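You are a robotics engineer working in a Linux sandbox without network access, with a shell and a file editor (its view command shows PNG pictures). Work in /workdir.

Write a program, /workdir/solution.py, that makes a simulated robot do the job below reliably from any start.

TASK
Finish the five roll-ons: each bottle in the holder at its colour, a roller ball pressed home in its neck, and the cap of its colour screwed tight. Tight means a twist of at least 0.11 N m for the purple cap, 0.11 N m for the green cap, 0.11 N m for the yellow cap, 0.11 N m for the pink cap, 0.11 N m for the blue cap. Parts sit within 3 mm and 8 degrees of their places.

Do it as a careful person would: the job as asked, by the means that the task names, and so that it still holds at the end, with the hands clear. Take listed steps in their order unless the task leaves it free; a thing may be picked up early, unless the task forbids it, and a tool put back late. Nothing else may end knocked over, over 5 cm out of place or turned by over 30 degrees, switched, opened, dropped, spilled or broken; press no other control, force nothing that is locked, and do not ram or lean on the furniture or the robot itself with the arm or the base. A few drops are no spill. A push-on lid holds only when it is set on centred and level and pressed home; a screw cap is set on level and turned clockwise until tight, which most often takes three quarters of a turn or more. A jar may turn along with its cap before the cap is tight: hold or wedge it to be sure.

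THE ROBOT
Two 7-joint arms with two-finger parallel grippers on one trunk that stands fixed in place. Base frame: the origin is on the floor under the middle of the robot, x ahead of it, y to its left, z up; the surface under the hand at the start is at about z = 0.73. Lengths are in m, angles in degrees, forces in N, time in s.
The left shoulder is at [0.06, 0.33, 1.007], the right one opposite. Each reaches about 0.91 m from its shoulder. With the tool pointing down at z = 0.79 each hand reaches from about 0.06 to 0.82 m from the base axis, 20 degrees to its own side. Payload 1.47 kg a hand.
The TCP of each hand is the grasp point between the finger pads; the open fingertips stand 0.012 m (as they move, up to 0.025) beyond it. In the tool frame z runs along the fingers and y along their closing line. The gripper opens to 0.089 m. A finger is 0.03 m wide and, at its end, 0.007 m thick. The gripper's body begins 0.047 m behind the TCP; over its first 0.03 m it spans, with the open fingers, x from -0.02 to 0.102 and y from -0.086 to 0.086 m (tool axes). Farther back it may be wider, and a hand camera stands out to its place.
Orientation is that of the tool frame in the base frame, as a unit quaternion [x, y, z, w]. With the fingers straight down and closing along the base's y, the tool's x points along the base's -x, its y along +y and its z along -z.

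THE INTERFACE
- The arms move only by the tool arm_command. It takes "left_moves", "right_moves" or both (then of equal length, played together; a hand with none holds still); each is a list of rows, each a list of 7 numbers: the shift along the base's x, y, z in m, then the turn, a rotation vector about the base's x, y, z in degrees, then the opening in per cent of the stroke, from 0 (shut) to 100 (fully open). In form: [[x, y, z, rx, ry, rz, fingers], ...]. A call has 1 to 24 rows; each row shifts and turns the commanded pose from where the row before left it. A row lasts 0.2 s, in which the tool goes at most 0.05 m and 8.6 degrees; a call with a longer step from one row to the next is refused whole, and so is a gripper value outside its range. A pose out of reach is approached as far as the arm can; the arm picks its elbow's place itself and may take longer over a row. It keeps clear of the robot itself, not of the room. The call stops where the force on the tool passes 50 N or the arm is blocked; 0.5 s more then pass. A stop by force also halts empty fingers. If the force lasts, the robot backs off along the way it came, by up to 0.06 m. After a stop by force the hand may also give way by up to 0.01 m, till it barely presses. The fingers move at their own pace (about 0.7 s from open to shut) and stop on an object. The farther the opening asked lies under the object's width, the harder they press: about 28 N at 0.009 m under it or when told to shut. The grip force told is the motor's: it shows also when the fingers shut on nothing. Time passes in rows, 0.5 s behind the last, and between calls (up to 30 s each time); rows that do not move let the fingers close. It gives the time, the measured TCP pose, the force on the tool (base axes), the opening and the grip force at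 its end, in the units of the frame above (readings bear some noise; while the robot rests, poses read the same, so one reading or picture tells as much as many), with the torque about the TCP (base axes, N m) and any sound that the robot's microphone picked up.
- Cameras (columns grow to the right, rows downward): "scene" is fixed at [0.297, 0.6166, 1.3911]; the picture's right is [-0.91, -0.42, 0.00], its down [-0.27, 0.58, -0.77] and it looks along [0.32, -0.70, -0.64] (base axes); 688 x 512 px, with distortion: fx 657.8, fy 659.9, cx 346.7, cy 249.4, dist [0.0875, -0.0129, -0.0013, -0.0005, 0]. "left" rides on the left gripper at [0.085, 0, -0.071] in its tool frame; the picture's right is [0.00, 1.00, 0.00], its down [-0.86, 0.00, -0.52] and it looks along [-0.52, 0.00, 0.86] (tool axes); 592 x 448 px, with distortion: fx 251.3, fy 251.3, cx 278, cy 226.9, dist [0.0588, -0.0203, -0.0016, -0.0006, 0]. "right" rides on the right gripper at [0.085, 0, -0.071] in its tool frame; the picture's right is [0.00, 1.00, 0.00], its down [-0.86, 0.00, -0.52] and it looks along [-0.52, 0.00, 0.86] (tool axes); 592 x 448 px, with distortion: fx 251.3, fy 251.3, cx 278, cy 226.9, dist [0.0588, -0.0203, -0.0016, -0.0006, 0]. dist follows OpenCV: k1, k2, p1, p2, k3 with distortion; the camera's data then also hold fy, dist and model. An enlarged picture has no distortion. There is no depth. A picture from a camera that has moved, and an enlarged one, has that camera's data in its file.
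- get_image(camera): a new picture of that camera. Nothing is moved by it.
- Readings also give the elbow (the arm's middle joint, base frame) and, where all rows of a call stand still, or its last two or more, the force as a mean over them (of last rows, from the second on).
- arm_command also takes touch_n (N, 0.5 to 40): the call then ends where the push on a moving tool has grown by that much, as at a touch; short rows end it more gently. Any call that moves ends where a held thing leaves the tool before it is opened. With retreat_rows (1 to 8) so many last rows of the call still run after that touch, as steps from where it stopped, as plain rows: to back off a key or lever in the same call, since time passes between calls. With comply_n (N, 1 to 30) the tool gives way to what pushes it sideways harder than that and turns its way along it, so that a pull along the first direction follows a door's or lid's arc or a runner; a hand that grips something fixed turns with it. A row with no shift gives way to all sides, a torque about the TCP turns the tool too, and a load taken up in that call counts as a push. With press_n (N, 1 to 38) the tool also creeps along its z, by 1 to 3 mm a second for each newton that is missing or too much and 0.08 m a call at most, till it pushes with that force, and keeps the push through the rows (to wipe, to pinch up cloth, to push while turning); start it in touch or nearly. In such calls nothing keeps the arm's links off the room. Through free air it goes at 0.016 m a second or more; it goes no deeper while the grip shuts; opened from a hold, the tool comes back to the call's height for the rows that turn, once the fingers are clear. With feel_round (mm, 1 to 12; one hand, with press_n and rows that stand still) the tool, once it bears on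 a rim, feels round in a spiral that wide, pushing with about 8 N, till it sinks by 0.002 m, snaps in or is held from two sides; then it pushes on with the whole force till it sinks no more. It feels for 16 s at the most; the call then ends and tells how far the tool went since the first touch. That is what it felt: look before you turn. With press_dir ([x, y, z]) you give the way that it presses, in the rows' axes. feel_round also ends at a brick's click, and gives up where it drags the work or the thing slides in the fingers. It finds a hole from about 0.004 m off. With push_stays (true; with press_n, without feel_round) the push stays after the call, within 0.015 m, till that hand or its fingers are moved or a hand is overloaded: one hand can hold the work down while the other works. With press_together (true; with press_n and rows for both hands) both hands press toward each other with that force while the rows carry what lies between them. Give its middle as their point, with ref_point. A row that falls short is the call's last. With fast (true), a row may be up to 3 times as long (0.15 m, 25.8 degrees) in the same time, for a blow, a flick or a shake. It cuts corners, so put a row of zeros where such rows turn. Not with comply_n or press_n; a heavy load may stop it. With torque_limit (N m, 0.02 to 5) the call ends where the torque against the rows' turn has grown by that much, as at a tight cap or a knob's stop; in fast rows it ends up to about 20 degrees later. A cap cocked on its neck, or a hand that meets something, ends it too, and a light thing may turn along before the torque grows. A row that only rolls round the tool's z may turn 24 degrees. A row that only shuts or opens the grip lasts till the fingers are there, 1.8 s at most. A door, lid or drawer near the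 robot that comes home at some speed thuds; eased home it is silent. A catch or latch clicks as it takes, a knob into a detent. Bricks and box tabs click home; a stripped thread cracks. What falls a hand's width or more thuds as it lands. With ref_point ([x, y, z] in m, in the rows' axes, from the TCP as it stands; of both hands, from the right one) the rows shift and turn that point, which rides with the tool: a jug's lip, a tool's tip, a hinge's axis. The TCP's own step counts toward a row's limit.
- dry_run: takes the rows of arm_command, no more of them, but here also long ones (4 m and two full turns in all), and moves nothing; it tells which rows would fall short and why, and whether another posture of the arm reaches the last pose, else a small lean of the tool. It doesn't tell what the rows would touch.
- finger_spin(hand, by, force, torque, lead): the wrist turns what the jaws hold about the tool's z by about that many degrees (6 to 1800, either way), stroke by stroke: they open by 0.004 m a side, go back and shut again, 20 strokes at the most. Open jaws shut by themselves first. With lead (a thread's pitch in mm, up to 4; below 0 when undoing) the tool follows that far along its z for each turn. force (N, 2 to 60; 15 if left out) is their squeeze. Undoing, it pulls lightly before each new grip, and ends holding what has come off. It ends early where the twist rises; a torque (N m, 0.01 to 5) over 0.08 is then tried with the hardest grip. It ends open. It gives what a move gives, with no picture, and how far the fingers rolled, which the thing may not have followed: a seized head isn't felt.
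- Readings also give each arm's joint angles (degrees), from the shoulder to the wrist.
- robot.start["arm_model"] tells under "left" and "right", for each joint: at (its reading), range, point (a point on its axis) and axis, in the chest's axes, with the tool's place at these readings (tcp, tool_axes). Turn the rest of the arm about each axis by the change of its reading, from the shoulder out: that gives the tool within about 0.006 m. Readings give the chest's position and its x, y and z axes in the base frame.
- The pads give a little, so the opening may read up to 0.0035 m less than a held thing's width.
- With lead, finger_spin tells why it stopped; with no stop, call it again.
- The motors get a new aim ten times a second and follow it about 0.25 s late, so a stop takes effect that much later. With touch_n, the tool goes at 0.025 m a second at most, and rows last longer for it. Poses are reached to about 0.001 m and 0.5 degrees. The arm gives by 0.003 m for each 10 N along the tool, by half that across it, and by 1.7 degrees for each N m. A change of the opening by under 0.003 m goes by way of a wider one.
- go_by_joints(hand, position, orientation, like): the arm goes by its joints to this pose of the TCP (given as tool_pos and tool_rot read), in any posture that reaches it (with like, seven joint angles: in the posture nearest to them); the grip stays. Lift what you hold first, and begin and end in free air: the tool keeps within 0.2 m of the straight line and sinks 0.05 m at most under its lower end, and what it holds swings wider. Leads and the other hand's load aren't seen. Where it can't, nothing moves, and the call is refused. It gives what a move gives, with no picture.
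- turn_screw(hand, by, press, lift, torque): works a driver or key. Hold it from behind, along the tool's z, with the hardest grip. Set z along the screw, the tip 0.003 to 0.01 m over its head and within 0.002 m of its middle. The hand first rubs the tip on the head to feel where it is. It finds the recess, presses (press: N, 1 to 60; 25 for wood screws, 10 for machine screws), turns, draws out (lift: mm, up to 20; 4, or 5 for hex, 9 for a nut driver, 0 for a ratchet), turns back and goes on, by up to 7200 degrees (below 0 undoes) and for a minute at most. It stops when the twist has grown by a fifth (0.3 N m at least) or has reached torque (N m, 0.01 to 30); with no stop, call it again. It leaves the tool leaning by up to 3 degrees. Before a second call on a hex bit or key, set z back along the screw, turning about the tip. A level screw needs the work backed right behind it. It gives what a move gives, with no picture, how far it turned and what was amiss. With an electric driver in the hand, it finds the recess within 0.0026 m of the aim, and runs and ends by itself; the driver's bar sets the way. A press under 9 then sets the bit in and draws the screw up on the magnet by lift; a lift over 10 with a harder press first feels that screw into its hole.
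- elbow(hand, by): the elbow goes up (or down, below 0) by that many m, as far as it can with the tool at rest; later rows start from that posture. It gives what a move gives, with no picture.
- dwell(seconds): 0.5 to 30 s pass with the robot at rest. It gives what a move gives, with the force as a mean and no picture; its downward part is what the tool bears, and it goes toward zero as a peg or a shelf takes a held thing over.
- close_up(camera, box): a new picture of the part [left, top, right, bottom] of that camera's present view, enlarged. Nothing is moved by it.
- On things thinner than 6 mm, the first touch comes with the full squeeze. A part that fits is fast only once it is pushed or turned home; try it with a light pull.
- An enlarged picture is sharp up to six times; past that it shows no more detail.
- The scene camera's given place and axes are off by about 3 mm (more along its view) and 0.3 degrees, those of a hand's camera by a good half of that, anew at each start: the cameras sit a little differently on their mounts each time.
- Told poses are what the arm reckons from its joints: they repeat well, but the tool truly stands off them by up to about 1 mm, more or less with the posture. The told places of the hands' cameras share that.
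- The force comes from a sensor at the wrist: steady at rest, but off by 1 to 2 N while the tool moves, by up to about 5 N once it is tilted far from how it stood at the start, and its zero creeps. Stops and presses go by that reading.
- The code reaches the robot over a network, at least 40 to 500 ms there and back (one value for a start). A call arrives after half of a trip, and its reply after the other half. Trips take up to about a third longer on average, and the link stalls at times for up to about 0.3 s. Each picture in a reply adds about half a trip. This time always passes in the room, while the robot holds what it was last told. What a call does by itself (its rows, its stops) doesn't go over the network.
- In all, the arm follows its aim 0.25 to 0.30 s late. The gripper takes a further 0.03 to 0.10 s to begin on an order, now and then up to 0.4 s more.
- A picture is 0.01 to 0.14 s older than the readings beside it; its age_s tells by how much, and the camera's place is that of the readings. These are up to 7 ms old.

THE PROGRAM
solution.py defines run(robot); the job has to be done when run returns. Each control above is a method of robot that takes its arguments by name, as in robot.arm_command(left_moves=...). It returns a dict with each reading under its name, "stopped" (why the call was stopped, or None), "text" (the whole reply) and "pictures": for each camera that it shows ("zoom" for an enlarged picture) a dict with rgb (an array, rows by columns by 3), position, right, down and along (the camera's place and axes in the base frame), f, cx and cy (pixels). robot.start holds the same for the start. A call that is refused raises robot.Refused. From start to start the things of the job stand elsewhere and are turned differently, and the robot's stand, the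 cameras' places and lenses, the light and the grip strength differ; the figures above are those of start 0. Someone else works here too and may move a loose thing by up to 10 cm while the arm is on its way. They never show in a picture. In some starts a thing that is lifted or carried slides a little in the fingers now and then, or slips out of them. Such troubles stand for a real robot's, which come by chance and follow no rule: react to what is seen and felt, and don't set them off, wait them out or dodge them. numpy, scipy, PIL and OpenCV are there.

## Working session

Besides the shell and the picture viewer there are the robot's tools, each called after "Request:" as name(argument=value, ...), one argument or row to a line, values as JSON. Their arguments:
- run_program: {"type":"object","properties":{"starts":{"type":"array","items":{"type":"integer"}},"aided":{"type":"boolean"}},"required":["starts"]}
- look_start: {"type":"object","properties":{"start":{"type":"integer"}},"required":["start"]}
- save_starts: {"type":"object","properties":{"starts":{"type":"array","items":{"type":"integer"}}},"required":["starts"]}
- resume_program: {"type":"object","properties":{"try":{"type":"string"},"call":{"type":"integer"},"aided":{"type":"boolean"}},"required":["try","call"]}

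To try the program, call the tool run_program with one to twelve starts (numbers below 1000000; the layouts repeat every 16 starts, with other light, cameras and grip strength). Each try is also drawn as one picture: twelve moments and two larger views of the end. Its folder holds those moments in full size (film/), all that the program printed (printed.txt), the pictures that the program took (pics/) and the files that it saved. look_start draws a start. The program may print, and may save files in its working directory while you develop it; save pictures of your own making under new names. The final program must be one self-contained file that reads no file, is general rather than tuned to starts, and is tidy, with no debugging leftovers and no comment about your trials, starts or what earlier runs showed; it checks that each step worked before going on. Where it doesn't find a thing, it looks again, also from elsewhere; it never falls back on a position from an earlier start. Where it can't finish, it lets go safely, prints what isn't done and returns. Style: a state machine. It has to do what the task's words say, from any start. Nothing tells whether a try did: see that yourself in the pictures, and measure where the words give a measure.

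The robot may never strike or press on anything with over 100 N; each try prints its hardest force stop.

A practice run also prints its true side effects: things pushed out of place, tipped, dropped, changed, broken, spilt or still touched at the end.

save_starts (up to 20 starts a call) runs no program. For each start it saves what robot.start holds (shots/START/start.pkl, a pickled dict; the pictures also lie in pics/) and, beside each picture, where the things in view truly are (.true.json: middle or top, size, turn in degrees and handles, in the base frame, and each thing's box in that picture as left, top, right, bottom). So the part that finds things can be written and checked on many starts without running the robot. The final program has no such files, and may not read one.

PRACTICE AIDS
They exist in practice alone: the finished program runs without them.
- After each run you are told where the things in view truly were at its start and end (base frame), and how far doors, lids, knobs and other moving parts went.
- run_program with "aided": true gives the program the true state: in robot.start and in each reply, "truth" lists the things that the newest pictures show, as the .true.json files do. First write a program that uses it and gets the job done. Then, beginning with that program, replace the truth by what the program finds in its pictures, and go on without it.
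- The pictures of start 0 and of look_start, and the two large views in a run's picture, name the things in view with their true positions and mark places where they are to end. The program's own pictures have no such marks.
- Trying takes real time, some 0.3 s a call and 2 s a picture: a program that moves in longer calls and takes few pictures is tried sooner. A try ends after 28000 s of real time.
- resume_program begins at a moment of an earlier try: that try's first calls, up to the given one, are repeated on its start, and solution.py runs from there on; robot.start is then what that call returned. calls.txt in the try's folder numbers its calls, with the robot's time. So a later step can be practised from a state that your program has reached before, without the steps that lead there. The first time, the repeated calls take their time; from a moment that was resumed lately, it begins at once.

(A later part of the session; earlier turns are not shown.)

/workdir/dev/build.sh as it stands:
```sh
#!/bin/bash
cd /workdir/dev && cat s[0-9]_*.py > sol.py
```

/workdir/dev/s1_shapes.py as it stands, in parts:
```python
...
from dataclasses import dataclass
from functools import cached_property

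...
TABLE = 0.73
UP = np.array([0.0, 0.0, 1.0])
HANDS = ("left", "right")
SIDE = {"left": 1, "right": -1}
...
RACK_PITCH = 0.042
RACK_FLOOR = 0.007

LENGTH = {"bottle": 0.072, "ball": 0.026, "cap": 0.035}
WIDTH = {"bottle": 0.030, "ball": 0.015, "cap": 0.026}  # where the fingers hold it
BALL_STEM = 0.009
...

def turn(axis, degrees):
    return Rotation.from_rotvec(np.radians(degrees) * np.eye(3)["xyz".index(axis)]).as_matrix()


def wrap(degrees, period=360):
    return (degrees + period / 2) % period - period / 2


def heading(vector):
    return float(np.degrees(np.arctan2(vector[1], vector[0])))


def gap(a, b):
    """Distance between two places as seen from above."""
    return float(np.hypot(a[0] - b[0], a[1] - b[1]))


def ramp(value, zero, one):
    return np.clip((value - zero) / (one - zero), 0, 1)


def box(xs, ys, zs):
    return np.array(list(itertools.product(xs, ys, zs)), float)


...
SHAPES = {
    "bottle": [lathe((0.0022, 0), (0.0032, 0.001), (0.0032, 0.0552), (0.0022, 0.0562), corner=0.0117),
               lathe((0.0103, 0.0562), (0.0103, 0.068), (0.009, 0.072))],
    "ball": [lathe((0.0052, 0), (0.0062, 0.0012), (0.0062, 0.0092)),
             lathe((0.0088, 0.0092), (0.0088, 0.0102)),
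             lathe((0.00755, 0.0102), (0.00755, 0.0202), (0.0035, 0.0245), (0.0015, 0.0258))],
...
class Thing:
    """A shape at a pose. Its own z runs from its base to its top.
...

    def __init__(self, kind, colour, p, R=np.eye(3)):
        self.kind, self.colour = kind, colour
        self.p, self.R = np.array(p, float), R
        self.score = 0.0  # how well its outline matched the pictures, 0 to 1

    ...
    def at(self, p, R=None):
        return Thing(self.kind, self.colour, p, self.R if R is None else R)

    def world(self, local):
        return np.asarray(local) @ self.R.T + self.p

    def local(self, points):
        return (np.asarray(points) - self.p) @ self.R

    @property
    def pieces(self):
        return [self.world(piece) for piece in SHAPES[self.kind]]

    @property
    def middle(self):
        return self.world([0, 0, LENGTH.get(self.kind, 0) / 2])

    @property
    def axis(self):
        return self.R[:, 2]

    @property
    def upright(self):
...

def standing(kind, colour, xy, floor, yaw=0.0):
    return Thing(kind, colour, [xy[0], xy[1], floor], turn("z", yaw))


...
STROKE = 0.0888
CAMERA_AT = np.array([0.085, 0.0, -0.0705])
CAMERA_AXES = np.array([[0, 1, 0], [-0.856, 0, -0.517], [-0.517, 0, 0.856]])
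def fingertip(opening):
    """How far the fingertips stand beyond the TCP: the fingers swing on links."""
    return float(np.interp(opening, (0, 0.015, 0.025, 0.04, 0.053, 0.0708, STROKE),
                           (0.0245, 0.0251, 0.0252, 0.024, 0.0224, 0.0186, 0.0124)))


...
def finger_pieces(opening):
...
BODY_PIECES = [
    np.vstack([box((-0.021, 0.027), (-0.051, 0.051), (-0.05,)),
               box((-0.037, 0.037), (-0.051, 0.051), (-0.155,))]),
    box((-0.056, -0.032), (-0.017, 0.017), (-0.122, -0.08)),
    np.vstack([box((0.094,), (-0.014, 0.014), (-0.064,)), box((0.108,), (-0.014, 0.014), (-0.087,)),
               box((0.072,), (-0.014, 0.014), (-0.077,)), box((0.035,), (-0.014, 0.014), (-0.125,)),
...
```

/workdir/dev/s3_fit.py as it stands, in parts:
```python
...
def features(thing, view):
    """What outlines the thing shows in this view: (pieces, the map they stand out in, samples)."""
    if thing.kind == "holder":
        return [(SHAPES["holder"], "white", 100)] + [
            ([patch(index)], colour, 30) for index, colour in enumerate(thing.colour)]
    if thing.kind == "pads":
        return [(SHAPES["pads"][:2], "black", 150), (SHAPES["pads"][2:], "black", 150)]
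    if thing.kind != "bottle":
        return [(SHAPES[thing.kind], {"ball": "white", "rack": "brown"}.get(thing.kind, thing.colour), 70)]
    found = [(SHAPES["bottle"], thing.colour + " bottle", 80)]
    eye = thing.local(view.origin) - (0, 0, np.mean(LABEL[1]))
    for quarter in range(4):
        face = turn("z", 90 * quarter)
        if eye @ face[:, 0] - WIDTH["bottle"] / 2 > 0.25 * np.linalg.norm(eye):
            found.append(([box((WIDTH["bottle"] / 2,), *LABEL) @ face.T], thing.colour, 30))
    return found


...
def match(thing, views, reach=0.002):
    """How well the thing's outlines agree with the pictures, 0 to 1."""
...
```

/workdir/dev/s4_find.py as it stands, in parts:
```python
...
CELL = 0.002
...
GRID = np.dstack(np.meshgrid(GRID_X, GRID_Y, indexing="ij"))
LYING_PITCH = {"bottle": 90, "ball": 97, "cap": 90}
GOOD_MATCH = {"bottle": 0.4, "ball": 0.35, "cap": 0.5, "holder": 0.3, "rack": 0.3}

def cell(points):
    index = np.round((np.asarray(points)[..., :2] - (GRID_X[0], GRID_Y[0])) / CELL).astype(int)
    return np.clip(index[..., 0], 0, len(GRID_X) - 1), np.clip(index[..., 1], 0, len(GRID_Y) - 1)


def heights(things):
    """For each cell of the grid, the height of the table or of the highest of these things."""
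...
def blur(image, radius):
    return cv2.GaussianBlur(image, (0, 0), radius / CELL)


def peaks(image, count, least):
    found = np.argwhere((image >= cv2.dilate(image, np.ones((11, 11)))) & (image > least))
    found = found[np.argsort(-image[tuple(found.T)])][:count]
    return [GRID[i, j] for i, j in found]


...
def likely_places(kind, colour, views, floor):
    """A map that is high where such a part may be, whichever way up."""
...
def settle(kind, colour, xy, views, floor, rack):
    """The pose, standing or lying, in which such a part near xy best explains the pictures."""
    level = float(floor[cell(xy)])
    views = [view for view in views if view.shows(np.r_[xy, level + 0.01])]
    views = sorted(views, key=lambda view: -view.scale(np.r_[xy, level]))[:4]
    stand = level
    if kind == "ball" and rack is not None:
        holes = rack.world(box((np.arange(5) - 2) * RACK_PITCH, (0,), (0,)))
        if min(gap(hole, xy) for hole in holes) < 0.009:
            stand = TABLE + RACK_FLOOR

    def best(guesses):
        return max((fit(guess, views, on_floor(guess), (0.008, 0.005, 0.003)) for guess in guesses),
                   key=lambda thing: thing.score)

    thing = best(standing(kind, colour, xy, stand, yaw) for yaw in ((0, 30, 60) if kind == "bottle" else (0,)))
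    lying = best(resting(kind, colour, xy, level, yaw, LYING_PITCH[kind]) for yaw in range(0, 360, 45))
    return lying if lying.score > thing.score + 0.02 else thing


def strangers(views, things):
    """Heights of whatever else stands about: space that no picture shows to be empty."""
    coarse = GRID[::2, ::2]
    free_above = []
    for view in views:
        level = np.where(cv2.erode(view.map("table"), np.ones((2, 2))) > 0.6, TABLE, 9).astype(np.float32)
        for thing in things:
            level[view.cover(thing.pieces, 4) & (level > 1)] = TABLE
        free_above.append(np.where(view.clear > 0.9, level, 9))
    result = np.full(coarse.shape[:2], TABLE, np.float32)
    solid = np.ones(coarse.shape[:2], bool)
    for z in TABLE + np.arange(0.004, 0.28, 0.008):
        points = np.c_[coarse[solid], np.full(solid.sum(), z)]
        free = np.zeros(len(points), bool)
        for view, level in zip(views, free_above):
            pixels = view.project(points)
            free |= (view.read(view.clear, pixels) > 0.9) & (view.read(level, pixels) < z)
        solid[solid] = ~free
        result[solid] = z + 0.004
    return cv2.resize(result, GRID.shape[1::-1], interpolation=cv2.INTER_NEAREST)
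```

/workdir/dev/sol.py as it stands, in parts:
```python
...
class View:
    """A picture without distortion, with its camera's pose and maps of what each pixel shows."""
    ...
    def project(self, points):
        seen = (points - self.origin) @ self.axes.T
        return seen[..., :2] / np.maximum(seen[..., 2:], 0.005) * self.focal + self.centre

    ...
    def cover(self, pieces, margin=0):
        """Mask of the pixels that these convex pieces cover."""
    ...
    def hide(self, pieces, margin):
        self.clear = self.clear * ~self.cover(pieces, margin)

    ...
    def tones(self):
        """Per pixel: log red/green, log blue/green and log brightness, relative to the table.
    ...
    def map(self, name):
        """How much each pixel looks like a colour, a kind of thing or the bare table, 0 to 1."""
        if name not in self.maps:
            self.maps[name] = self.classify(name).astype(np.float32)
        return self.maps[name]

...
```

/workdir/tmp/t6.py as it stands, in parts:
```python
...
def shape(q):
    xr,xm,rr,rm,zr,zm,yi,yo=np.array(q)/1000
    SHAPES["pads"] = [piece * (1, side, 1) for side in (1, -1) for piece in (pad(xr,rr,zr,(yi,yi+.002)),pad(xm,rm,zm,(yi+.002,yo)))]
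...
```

```bash
cd /workdir && python3 - <<'E'
s=open('dev/s1_shapes.py').read()
s=s.replace('''    def __init__(self, kind, colour, p, R=np.eye(3)):
        self.kind, self.colour = kind, colour
        self.p, self.R = np.array(p, float), R
''','''    def __init__(self, kind, colour, p, R=np.eye(3), sunk=0.0):
        self.kind, self.colour = kind, colour
        self.p, self.R = np.array(p, float), R
        self.sunk = sunk  # how much of its length is hidden in a hole
''')
s=s.replace("return Thing(self.kind, self.colour, p, self.R if R is None else R)","return Thing(self.kind, self.colour, p, self.R if R is None else R, self.sunk)")
s=s.replace('''def standing(kind, colour, xy, floor, yaw=0.0):
    return Thing(kind, colour, [xy[0], xy[1], floor], turn("z", yaw))
''','''def standing(kind, colour, xy, floor, yaw=0.0, sunk=0.0):
    return Thing(kind, colour, [xy[0], xy[1], floor], turn("z", yaw), sunk)
''')
s=s.replace('''    @property
    def upright(self):''','''    @property
    def yaw(self):
        return heading(self.axis if self.lying else self.R[:, 1]) - (0 if self.lying else 90)

    @property
    def upright(self):''')
s=s.replace('''def turn(axis, degrees):
    return Rotation.from_rotvec(np.radians(degrees) * np.eye(3)["xyz".index(axis)]).as_matrix()
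''','''def turn(axis, degrees):
    c, s = np.cos(np.radians(degrees)), np.sin(np.radians(degrees))
    return np.array({"y": [[c, 0, s], [0, 1, 0], [-s, 0, c]], "z": [[c, -s, 0], [s, c, 0], [0, 0, 1]]}[axis])
''')
s=s.replace("from functools import cached_property","from functools import cache, cached_property")
open('dev/s1_shapes.py','w').write(s)

s=open('dev/s3_fit.py').read()
s=s.replace('''    if thing.kind != "bottle":
        return [(SHAPES[thing.kind], {"ball": "white", "rack": "brown"}.get(thing.kind, thing.colour), 70)]
    found = [(SHAPES["bottle"], thing.colour + " bottle", 80)]
''','''    pieces = [np.maximum(piece, (-1, -1, thing.sunk)) for piece in SHAPES[thing.kind]]
    if thing.kind != "bottle":
        return [(pieces, {"ball": "white", "rack": "brown"}.get(thing.kind, thing.colour), 70)]
    found = [(pieces, thing.colour + " bottle", 80)]
''')
open('dev/s3_fit.py','w').write(s)

s=open('dev/s4_find.py').read()
s=s[:s.index('def strangers')]+'''def strangers(views, things):
    """Heights of whatever else stands about: the space that no picture shows to be empty."""
    empty = []
    for view in views:
        known = view.cover([piece for thing in things for piece in thing.pieces], 4)
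        bare = (cv2.blur(view.map("table"), (3, 3)) > 0.6) | known
        bare = cv2.morphologyEx(bare.astype(np.uint8), cv2.MORPH_OPEN, np.ones((7, 7)))
        _, labels, stats, _ = cv2.connectedComponentsWithStats(bare, connectivity=4)
        empty.append((bare * (stats[labels, cv2.CC_STAT_AREA] > 600) * view.clear).astype(np.float32))
    coarse = GRID[::2, ::2]
    result, solid = np.full(coarse.shape[:2], TABLE, np.float32), coarse[..., 0] > NEAR_EDGE
    for z in TABLE + np.arange(0.004, 0.27, 0.008):
        points = np.c_[coarse[solid], np.full(solid.sum(), z)]
        seen = np.max([view.read(image, view.project(points)) for view, image in zip(views, empty)], axis=0)
        solid[solid] = seen < 0.9
        result[solid] = z + 0.004
    result = cv2.resize(result, GRID.shape[1::-1], interpolation=cv2.INTER_NEAREST)

    # The instruction boards at the back lean away, which pictures from the front cannot show.
    tall = ((result > TABLE + 0.1) & (GRID[..., 0] > 0.7)).astype(np.uint8)
    board = np.maximum.accumulate(cv2.morphologyEx(tall, cv2.MORPH_OPEN, np.ones((9, 41))), axis=0)
    board = cv2.dilate(board, np.ones((5, 5))) > 0
    slope = TABLE + 0.01 + BOARD_SLOPE * CELL * np.cumsum(board, axis=0)
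    return np.where(board, np.minimum(slope, TABLE + 0.27), result).astype(np.float32)


def shiny_top(ball, view):
    """Whether a close picture shows the mirroring steel ball on this white part."""
    centre = ball.world((0, 0, 0.022))
    spots = centre + box(*[np.linspace(-0.003, 0.003, 9)] * 2, (0,)) @ view.axes
    light = view.read(view.tones[2], view.project(spots))
    return ball.lying or np.ptp(np.percentile(light, (5, 95))) > 0.3


def find_parts(views, wanted, holder, rack, seated, not_balls):
    """Looks for the wanted (kind, colour) parts all over the table."""
    floor = heights([thing for thing in (holder, rack) if thing])
    taken = cv2.dilate((heights(seated) > TABLE).astype(np.uint8), np.ones((7, 7))) > 0
    zone = (GRID[..., 0] > NEAR_EDGE) & (GRID[..., 0] < 0.93) & ~taken
    parts = []
    for kind, colour in dict.fromkeys(wanted):
        count = wanted.count((kind, colour))
        spots = peaks(likely_places(kind, colour, views, floor) * zone, 2 * count + 2, 0.1)
        guesses = [settle(kind, colour, xy, views, floor, rack) for xy in spots]
        for guess in sorted(guesses, key=lambda guess: -guess.score):
            others = [part.middle for part in parts if part.kind == kind]
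            others += not_balls if kind == "ball" else []
            if count and guess.score > GOOD_MATCH[kind] and all(gap(guess.middle, p) > 0.012 for p in others):
                parts.append(guess)
                count -= 1
    return parts
'''
s=s.replace('''LYING_PITCH =''','''NEAR_EDGE = 0.26  # nothing is looked for closer to the robot than this
BOARD_SLOPE = 2.0
LYING_PITCH =''')
s=s.replace('''GOOD_MATCH = {"bottle": 0.4, "ball": 0.35, "cap": 0.5, "holder": 0.3, "rack": 0.3}''','''GOOD_MATCH = {"bottle": 0.33, "ball": 0.45, "cap": 0.5, "holder": 0.3, "rack": 0.3}''')
s=s.replace('''    stand = level
    if kind == "ball" and rack is not None:
        holes = rack.world(box((np.arange(5) - 2) * RACK_PITCH, (0,), (0,)))
        if min(gap(hole, xy) for hole in holes) < 0.009:
            stand = TABLE + RACK_FLOOR
''','''    sunk = 0.0
    if kind == "ball" and rack is not None:
        holes = rack.world(box((np.arange(5) - 2) * RACK_PITCH, (0,), (0,)))
        sunk = BALL_STEM * (min(gap(hole, xy) for hole in holes) < 0.009)
''')
s=s.replace('''    thing = best(standing(kind, colour, xy, stand, yaw) for yaw in ((0, 30, 60) if kind == "bottle" else (0,)))
''','''    yaws = (0, 30, 60) if kind == "bottle" else (0,)
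    thing = best(standing(kind, colour, xy, level - sunk, yaw, sunk) for yaw in yaws)
''')
open('dev/s4_find.py','w').write(s)
s=open('dev/s1_shapes.py').read()
s=s.replace('RACK_FLOOR = 0.007\n','')
open('dev/s1_shapes.py','w').write(s)
E
cat > dev/s5_plan.py <<'E'


# ---------------------------------------------------------------------------- planning

UPPER_ARM, FOREARM, WRIST_BACK, WRIST_OFFSET = 0.2977, 0.3511, 0.2468, 0.076
SHOULDER = {hand: np.array([0.06, 0.33 * SIDE[hand], 1.007]) for hand in HANDS}
CRUISE = TABLE + 0.122  # the fingers and their load travel above this, clear of every part
TILTS = (0, 8, 16, 24, 31, 37)


@dataclass
class Pose:
    """A pose of the tool with its closing line level.

    At yaw 0 the hand camera faces ahead; the tilt leans the fingers toward the camera's side.
    """
    p: np.ndarray
    yaw: float
    tilt: float

    @cached_property
    def R(self):
        return turn("z", self.yaw) @ turn("y", -self.tilt) @ np.diag([1.0, -1.0, -1.0])

    def shifted(self, shift):
        return Pose(self.p + shift, self.yaw, self.tilt)

    def world(self, local):
        return local @ self.R.T + self.p

    def take(self, thing):
        """The thing in the tool frame."""
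        return thing.at((thing.p - self.p) @ self.R, self.R.T @ thing.R)

    def hold(self, held):
        """The held thing in the base frame."""
        return held.at(self.world(held.p), self.R @ held.R)

    def cruising(self, opening, held=None):
        """This pose at the height for travelling."""
        points = np.vstack(finger_pieces(opening) + BODY_PIECES + (held.pieces if held else []))
        return self.shifted(UP * (CRUISE - self.world(points)[:, 2].min()))

    def unwound(self, hand):
        """This pose with the yaw that the wrist reaches without winding up."""
        ahead = heading(self.p - WRIST_BACK * self.R[:, 2] - SHOULDER[hand])
        return Pose(self.p, ahead + wrap(self.yaw - ahead), self.tilt)


def pinching(point, yaw, tilt, width):
    """The pose whose fingertips, shut to that width, end at that point."""
    pose = Pose(np.asarray(point, float), yaw, tilt)
    return pose.shifted(-pose.R[:, 2] * fingertip(width))


def strain(hand, pose):
    """A cost for how awkward the pose is for the arm; infinite where it is out of reach."""
    along = pose.R[:, 2]
    wrist = pose.p - WRIST_BACK * along - SHOULDER[hand]
    twist = abs(wrap(pose.yaw - heading(wrist)))
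    aside = wrist - (wrist @ along) * along
    wrist = wrist - WRIST_OFFSET * aside / np.linalg.norm(aside)
    span = np.linalg.norm(wrist)
    if not 0.2 < span < 0.638 or twist > 125:
        return np.inf
    droop = np.degrees(np.arccos((FOREARM ** 2 + span ** 2 - UPPER_ARM ** 2) / (2 * FOREARM * span))
                       - np.arcsin(wrist[2] / span))
    forearm, side, above = (turn("z", heading(wrist)) @ turn("y", droop)).T
    bend = np.degrees(np.arccos(along @ forearm))
    swivel = abs(heading((-along @ above, along @ side)))
    if bend < 14 or swivel > 110:
        return np.inf
    return (3 * ramp(span, 0.605, 0.638) ** 2 + 2 * ramp(bend, 30, 14) ** 2
            + (twist / 110) ** 2 + (swivel / 90) ** 2)


def scatter(pieces, spacing):
    """Points all through these convex pieces."""
    share = np.linspace(0, 1, 17)[:, None, None, None]
    points = np.vstack([(piece[:, None] * share + piece * (1 - share)).reshape(-1, 3) for piece in pieces])
    points = points[np.unique(np.round(points / spacing), axis=0, return_index=True)[1]]
    return np.vstack([points, *pieces])


@cache
def hand_points(*openings):
    """Points of the hand at these openings, and the room that each one is to be given."""
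    fingers = [finger_pieces(opening) for opening in openings]
    ends = scatter([pieces[index] for pieces in fingers for index in (0, 1, 4, 5)], 0.005)
    links = scatter([pieces[index] for pieces in fingers for index in (2, 3, 6, 7)], 0.008)
    body = scatter(BODY_PIECES, 0.014)
    margins = np.repeat((0.0005, 0.003, 0.008), (len(ends), len(links), len(body)))
    return np.vstack([ends, links, body]), margins


class Room:
    """The free room over the table: at each level, the distance to whatever is higher."""
    LEVELS = TABLE + np.r_[np.arange(0, 0.12, 0.002), np.arange(0.12, 0.29, 0.01)]

    def __init__(self, height):
        self.height = height
        self.millimetres = np.array([
            np.minimum(cv2.distanceTransform((height < level + 2e-4).astype(np.uint8), cv2.DIST_L2, 5)
                       * CELL * 1000, 255).astype(np.uint8) for level in self.LEVELS])

    def clearance(self, pose, *openings):
        points, margins = hand_points(*openings)
        points = pose.world(points)
        level = np.searchsorted(self.LEVELS, points[:, 2] - margins) - 1
        if level.min() < 0:
            return -1.0
        return float((self.millimetres[(level, *cell(points))] / 1000 - CELL / 2 - margins).min())

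    def cost(self, hand, pose, width, opening, held=None):
        """How hard it is to come straight down to this pose and to shut or open the fingers there."""
        awkward = strain(hand, pose)
        if np.isfinite(awkward):
            awkward = max(awkward, strain(hand, pose.cruising(opening, held)))
        clearance = self.clearance(pose, width, opening) if np.isfinite(awkward) else -1
        return awkward + 4 * ramp(clearance, 0.012, 0) ** 2 if clearance > 0 else np.inf

    def free_spots(self):
        """Places on the table in front of the robot, the roomiest first."""
        middle = (abs(GRID[..., 0] - 0.5) < 0.14) & (abs(GRID[..., 1]) < 0.32)
        room = np.minimum(self.millimetres[0] / 1000, 0.14) * middle
        spots = []
        while len(spots) < 8 and room.max() > 0.035:
            spots.append(GRID[np.unravel_index(room.argmax(), room.shape)])
            room[np.hypot(*np.moveaxis(GRID - spots[-1], 2, 0)) < 0.07] = 0
        return spots


def finger_dip(tilt):
    """How far a tilted finger's corner hangs below the middle of its end."""
    return 0.0118 * abs(np.sin(np.radians(tilt))) - 0.0042 * (1 - np.cos(np.radians(tilt)))


# How far along a part, from its base, the fingertips end when it stands and when it is to be stood up.
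GRIP_AT = {"bottle": 0.037, "ball": 0.0118, "cap": 0.014}
RIGHTING_AT = {"bottle": 0.034, "ball": 0.0145, "cap": 0.016}
RIGHTING_TILT = {"bottle": 50, "ball": 59, "cap": 52}


def upright_grips(part):
    yaws = part.yaw + np.arange(0, 360, 90) if part.kind == "bottle" else np.arange(0, 360, 15)
    for yaw, tilt in itertools.product(yaws, TILTS):
        height = max(GRIP_AT[part.kind] + 0.003 * np.tan(np.radians(tilt)),
                     part.sunk + finger_dip(tilt) + 0.002)
        if height < GRIP_AT[part.kind] + 0.005:
            yield pinching(part.world((0, 0, height)), yaw, tilt, WIDTH[part.kind])


def lying_grip(part, along, yaw, tilt):
    """The pose whose fingers' ends cross the lying part's axis that far from its base."""
    floor = np.vstack(part.pieces)[:, 2].min()
    point = part.world((0, 0, along))
    rise = max(floor + finger_dip(tilt) + 0.002, point[2] - 0.007) - point[2]
    ahead = rise / np.tan(np.radians(tilt)) if abs(tilt) > 40 else 0
    return pinching(point + turn("z", yaw) @ (ahead, 0, rise), yaw, tilt, WIDTH[part.kind])


def moving_grips(part):
    """Grips that carry a lying part as it lies."""
    middle = 0.4 * LENGTH[part.kind] if part.kind == "bottle" else LENGTH[part.kind] / 2
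    return [lying_grip(part, middle + shift, part.yaw + half, tilt)
            for shift in (0, -0.006, 0.006) for half in (0, 180) for tilt in (0, 12, -12, 24, -24)]


def righting_grip(part):
    """The slanting grip from which a lying part can be stood up."""
    return lying_grip(part, RIGHTING_AT[part.kind], part.yaw + 180, RIGHTING_TILT[part.kind])


def standing_tilt(held):
    """The tool's tilt at which the held part stands upright."""
    return float(np.degrees(np.arctan2(held.axis[0], -held.axis[2])))


def placing(held, place, yaw, tilt):
    """The pose that has the held part's lowest point level with the place, and the part over it."""
    pose = Pose(np.zeros(3), yaw, tilt)
    part = pose.hold(held)
    return pose.shifted(place - np.r_[(part.middle if part.lying else part.p)[:2],
                                      np.vstack(part.pieces)[:, 2].min() if part.lying else part.p[2]])
E
cat > dev/s6_arm.py <<'E'


# ---------------------------------------------------------------------------- the arms

class Arm:
    """One arm with its gripper and its camera. Moves start from the measured pose."""

    def __init__(self, robot, hand):
        self.robot, self.hand = robot, hand
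        self.lens = robot.start["pictures"][hand]
        self.camera_at = CAMERA_AT
        self.table_rgb = None
        self.read(robot.start)
        self.opening = self.width

    def read(self, reply):
        def reading(name):
            return reply[f"{self.hand}_{name}"]

        p = np.array(reading("tool_pos"), float)
        self.R = Rotation.from_quat(reading("tool_rot")).as_matrix()
        wound = heading(p - SHOULDER[self.hand]) + SIDE[self.hand] * reading("joint angles")[6]
        yaw = wound + wrap(heading(self.R[:, 1]) + 90 - wound)
        along = self.R[:, 2] @ turn("z", yaw)
        self.pose = Pose(p, yaw, heading((-along[2], along[0])))
        self.width, self.force = reading("grip_width"), np.array(reading("force"), float)
        self.stopped, self.text = reply["stopped"], reply["text"]
        return self.stopped

    def row(self, shift=(0, 0, 0), spin=(0, 0, 0)):
        return [*map(float, shift), *map(float, spin), float(min(100 * self.opening / STROKE, 100))]

    def rows(self, poses, step, turn_step=8.2):
        rows, start, R = [], self.pose, self.R
        for end in poses:
            yaw, tilt = end.yaw - start.yaw, end.tilt - start.tilt
            count = int(max(np.linalg.norm(end.p - start.p) / step, np.hypot(yaw, tilt) / turn_step) + 1)
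            for share in np.arange(1, count + 1) / count:
                following = Pose(end.p, start.yaw + yaw * share, start.tilt + tilt * share).R
                spin = np.degrees(Rotation.from_matrix(following @ R.T).as_rotvec())
                spin *= min(1, 1.04 * turn_step / max(np.linalg.norm(spin), 1e-9))
                rows.append(self.row((end.p - start.p) / count, spin))
                R = Rotation.from_rotvec(spin, degrees=True).as_matrix() @ R
            start = end
        return rows

    def play(self, rows, **options):
        """Runs the rows; gives the reason if they were stopped."""
        for first in range(0, len(rows), 24):
            moves = {f"{self.hand}_moves": rows[first:first + 24]}
            if self.read(self.robot.arm_command(**moves, **options)):
                break
        return self.stopped

    def move(self, *poses, step=0.04, **options):
        return self.play(self.rows(poses, step), **options)

    def reaches(self, *poses):
        rows = self.rows(poses, 0.2, 40)
        try:
            return "short" not in self.robot.dry_run(**{f"{self.hand}_moves": rows[:24]})["text"]
        except self.robot.Refused:
            return False

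    def adjust(self, pose, within=0.0004):
        """Creeps to a nearby pose till the readings agree with it."""
        for _ in range(4):
            if np.linalg.norm(self.pose.p - pose.p) < within and abs(self.pose.yaw - pose.yaw) < 0.6:
                break
            if self.play(self.rows([pose], 0.01) + [self.row()] * 2):
                break
        return self.stopped

    def lower(self, depth, touch, step=0.005):
        """Goes straight down by that much at the most; gives the reason if it stopped sooner."""
        count = int(np.clip(depth / step + 1, 1, 24))
        return self.play([self.row(-UP * depth / count)] * count, touch_n=touch)

    def grip(self, opening):
        self.opening = opening
        return self.play([self.row()] * 2)

    def rest(self):
        self.read(self.robot.dwell(seconds=0.5))

    def view(self, picture):
        R = np.array([picture[name] for name in ("right", "down", "along")]).T @ CAMERA_AXES
        return View(picture, self.pose.p + R @ self.camera_at, self.table_rgb)

    def hide_hand(self, view, held=None):
        pieces = finger_pieces(self.width) + BODY_PIECES[:1] + (held.pieces if held else [])
        view.hide([piece @ self.R.T + self.pose.p for piece in pieces], view.focal[0] * 0.015)
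        return view

    def look(self):
        return self.view(self.robot.get_image(camera=self.hand)["pictures"][self.hand])

    def zoom(self, point, radius):
        """An enlarged picture that shows that far around the point."""
        seen = CAMERA_AXES @ ((point - self.pose.p) @ self.R - self.camera_at)
        size = np.array(self.lens["rgb"].shape[1::-1])
        half = np.clip(self.lens["f"] * radius / max(seen[2], 0.05), 38, size[1] / 2 - 2) * size / size[1]
        middle = self.lens["f"] * seen[:2] / max(seen[2], 0.05) + (self.lens["cx"], self.lens["cy"])
        middle = np.clip(middle, half, size - half)
        corners = [int(value) for value in (*(middle - half), *(middle + half))]
        return self.view(self.robot.close_up(camera=self.hand, box=corners)["pictures"]["zoom"])
E
cat > tmp/t10.py <<'E'
import sys,time; sys.path.insert(0,'/workdir/dev')
from data import *
import re
# compare the reach model with joint angles printed by the probe
for l in open('runs/008_start6/printed.txt'):
    m=re.match(r'(left|right) \[(.*?)\] (\S+) (\S+) \[.*?\] None \[(.*?)\]',l)
    if m:
        P=Pose(np.array(m[2].split(),float),float(m[3]),float(m[4])); print(m[1],P.p,round(P.yaw),round(P.tilt),m[5],round(float(strain(m[1],P)),2))
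t0=time.time(); print(len(hand_points(0.015,0.03)[0]),time.time()-t0)
E
dev/build.sh; python3 tmp/t10.py | awk 'NR%2==0'
```

```text
left [0.45 0.34 1.  ] 0 10 2.0, -24.3, -3.2, 137.7, -1.1, 56.8, -0.6 0.0
left [0.68 0.34 1.  ] 0 10 1.8, 20.6, -3.4, 87.2, 1.8, 62.4, -2.2 0.0
left [0.45 0.11 1.  ] 0 10 25.0, -11.5, 6.3, 126.0, -4.5, 57.1, 33.4 0.09
left [0.563 0.043 0.89 ] -65 0 33.3, 24.8, -4.2, 96.9, 2.3, 58.5, -36.9 0.1
left [0.563 0.043 0.89 ] 95 0 56.2, 28.2, -31.8, 96.5, 16.8, 60.1, 113.8 1.29
left [0.539 0.307 0.875] -3 0 18.3, 8.2, -16.0, 123.2, 3.3, 48.6, -2.6 0.0
left [0.682 0.249 0.875] -7 0 18.1, 36.1, -14.4, 82.7, 9.5, 62.7, -5.5 0.0
right [ 0.45 -0.34  1.  ] 0 10 18.2, -25.4, -17.4, 137.5, -9.4, 57.3, 6.4 0.0
right [ 0.68 -0.34  1.  ] 0 10 17.6, 22.3, -22.8, 87.0, 10.0, 62.8, -6.6 0.0
right [ 0.45 -0.11  1.  ] 0 10 43.5, -11.7, -10.9, 126.1, -9.2, 57.4, 37.3 0.09
right [0.563 0.003 0.89 ] 65 0 50.9, 31.5, -22.1, 89.3, 13.0, 61.9, -39.4 0.08
right [0.563 0.003 0.89 ] -95 0 70.2, 39.7, -49.3, 88.4, 32.0, 66.8, 109.5 inf
right [ 0.703 -0.089  0.875] 21 7 33.3, 44.7, -19.8, 71.6, 16.4, 59.4, -8.5 0.0
right [ 0.626 -0.163  0.875] 16 0 36.2, 29.9, -24.1, 94.5, 13.6, 58.5, -8.7 0.0
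right [ 0.3  -0.45  1.  ] 0 0 15.8, -51.0, -31.2, 145.7, -23.7, 81.4, -1.4 0.06
```

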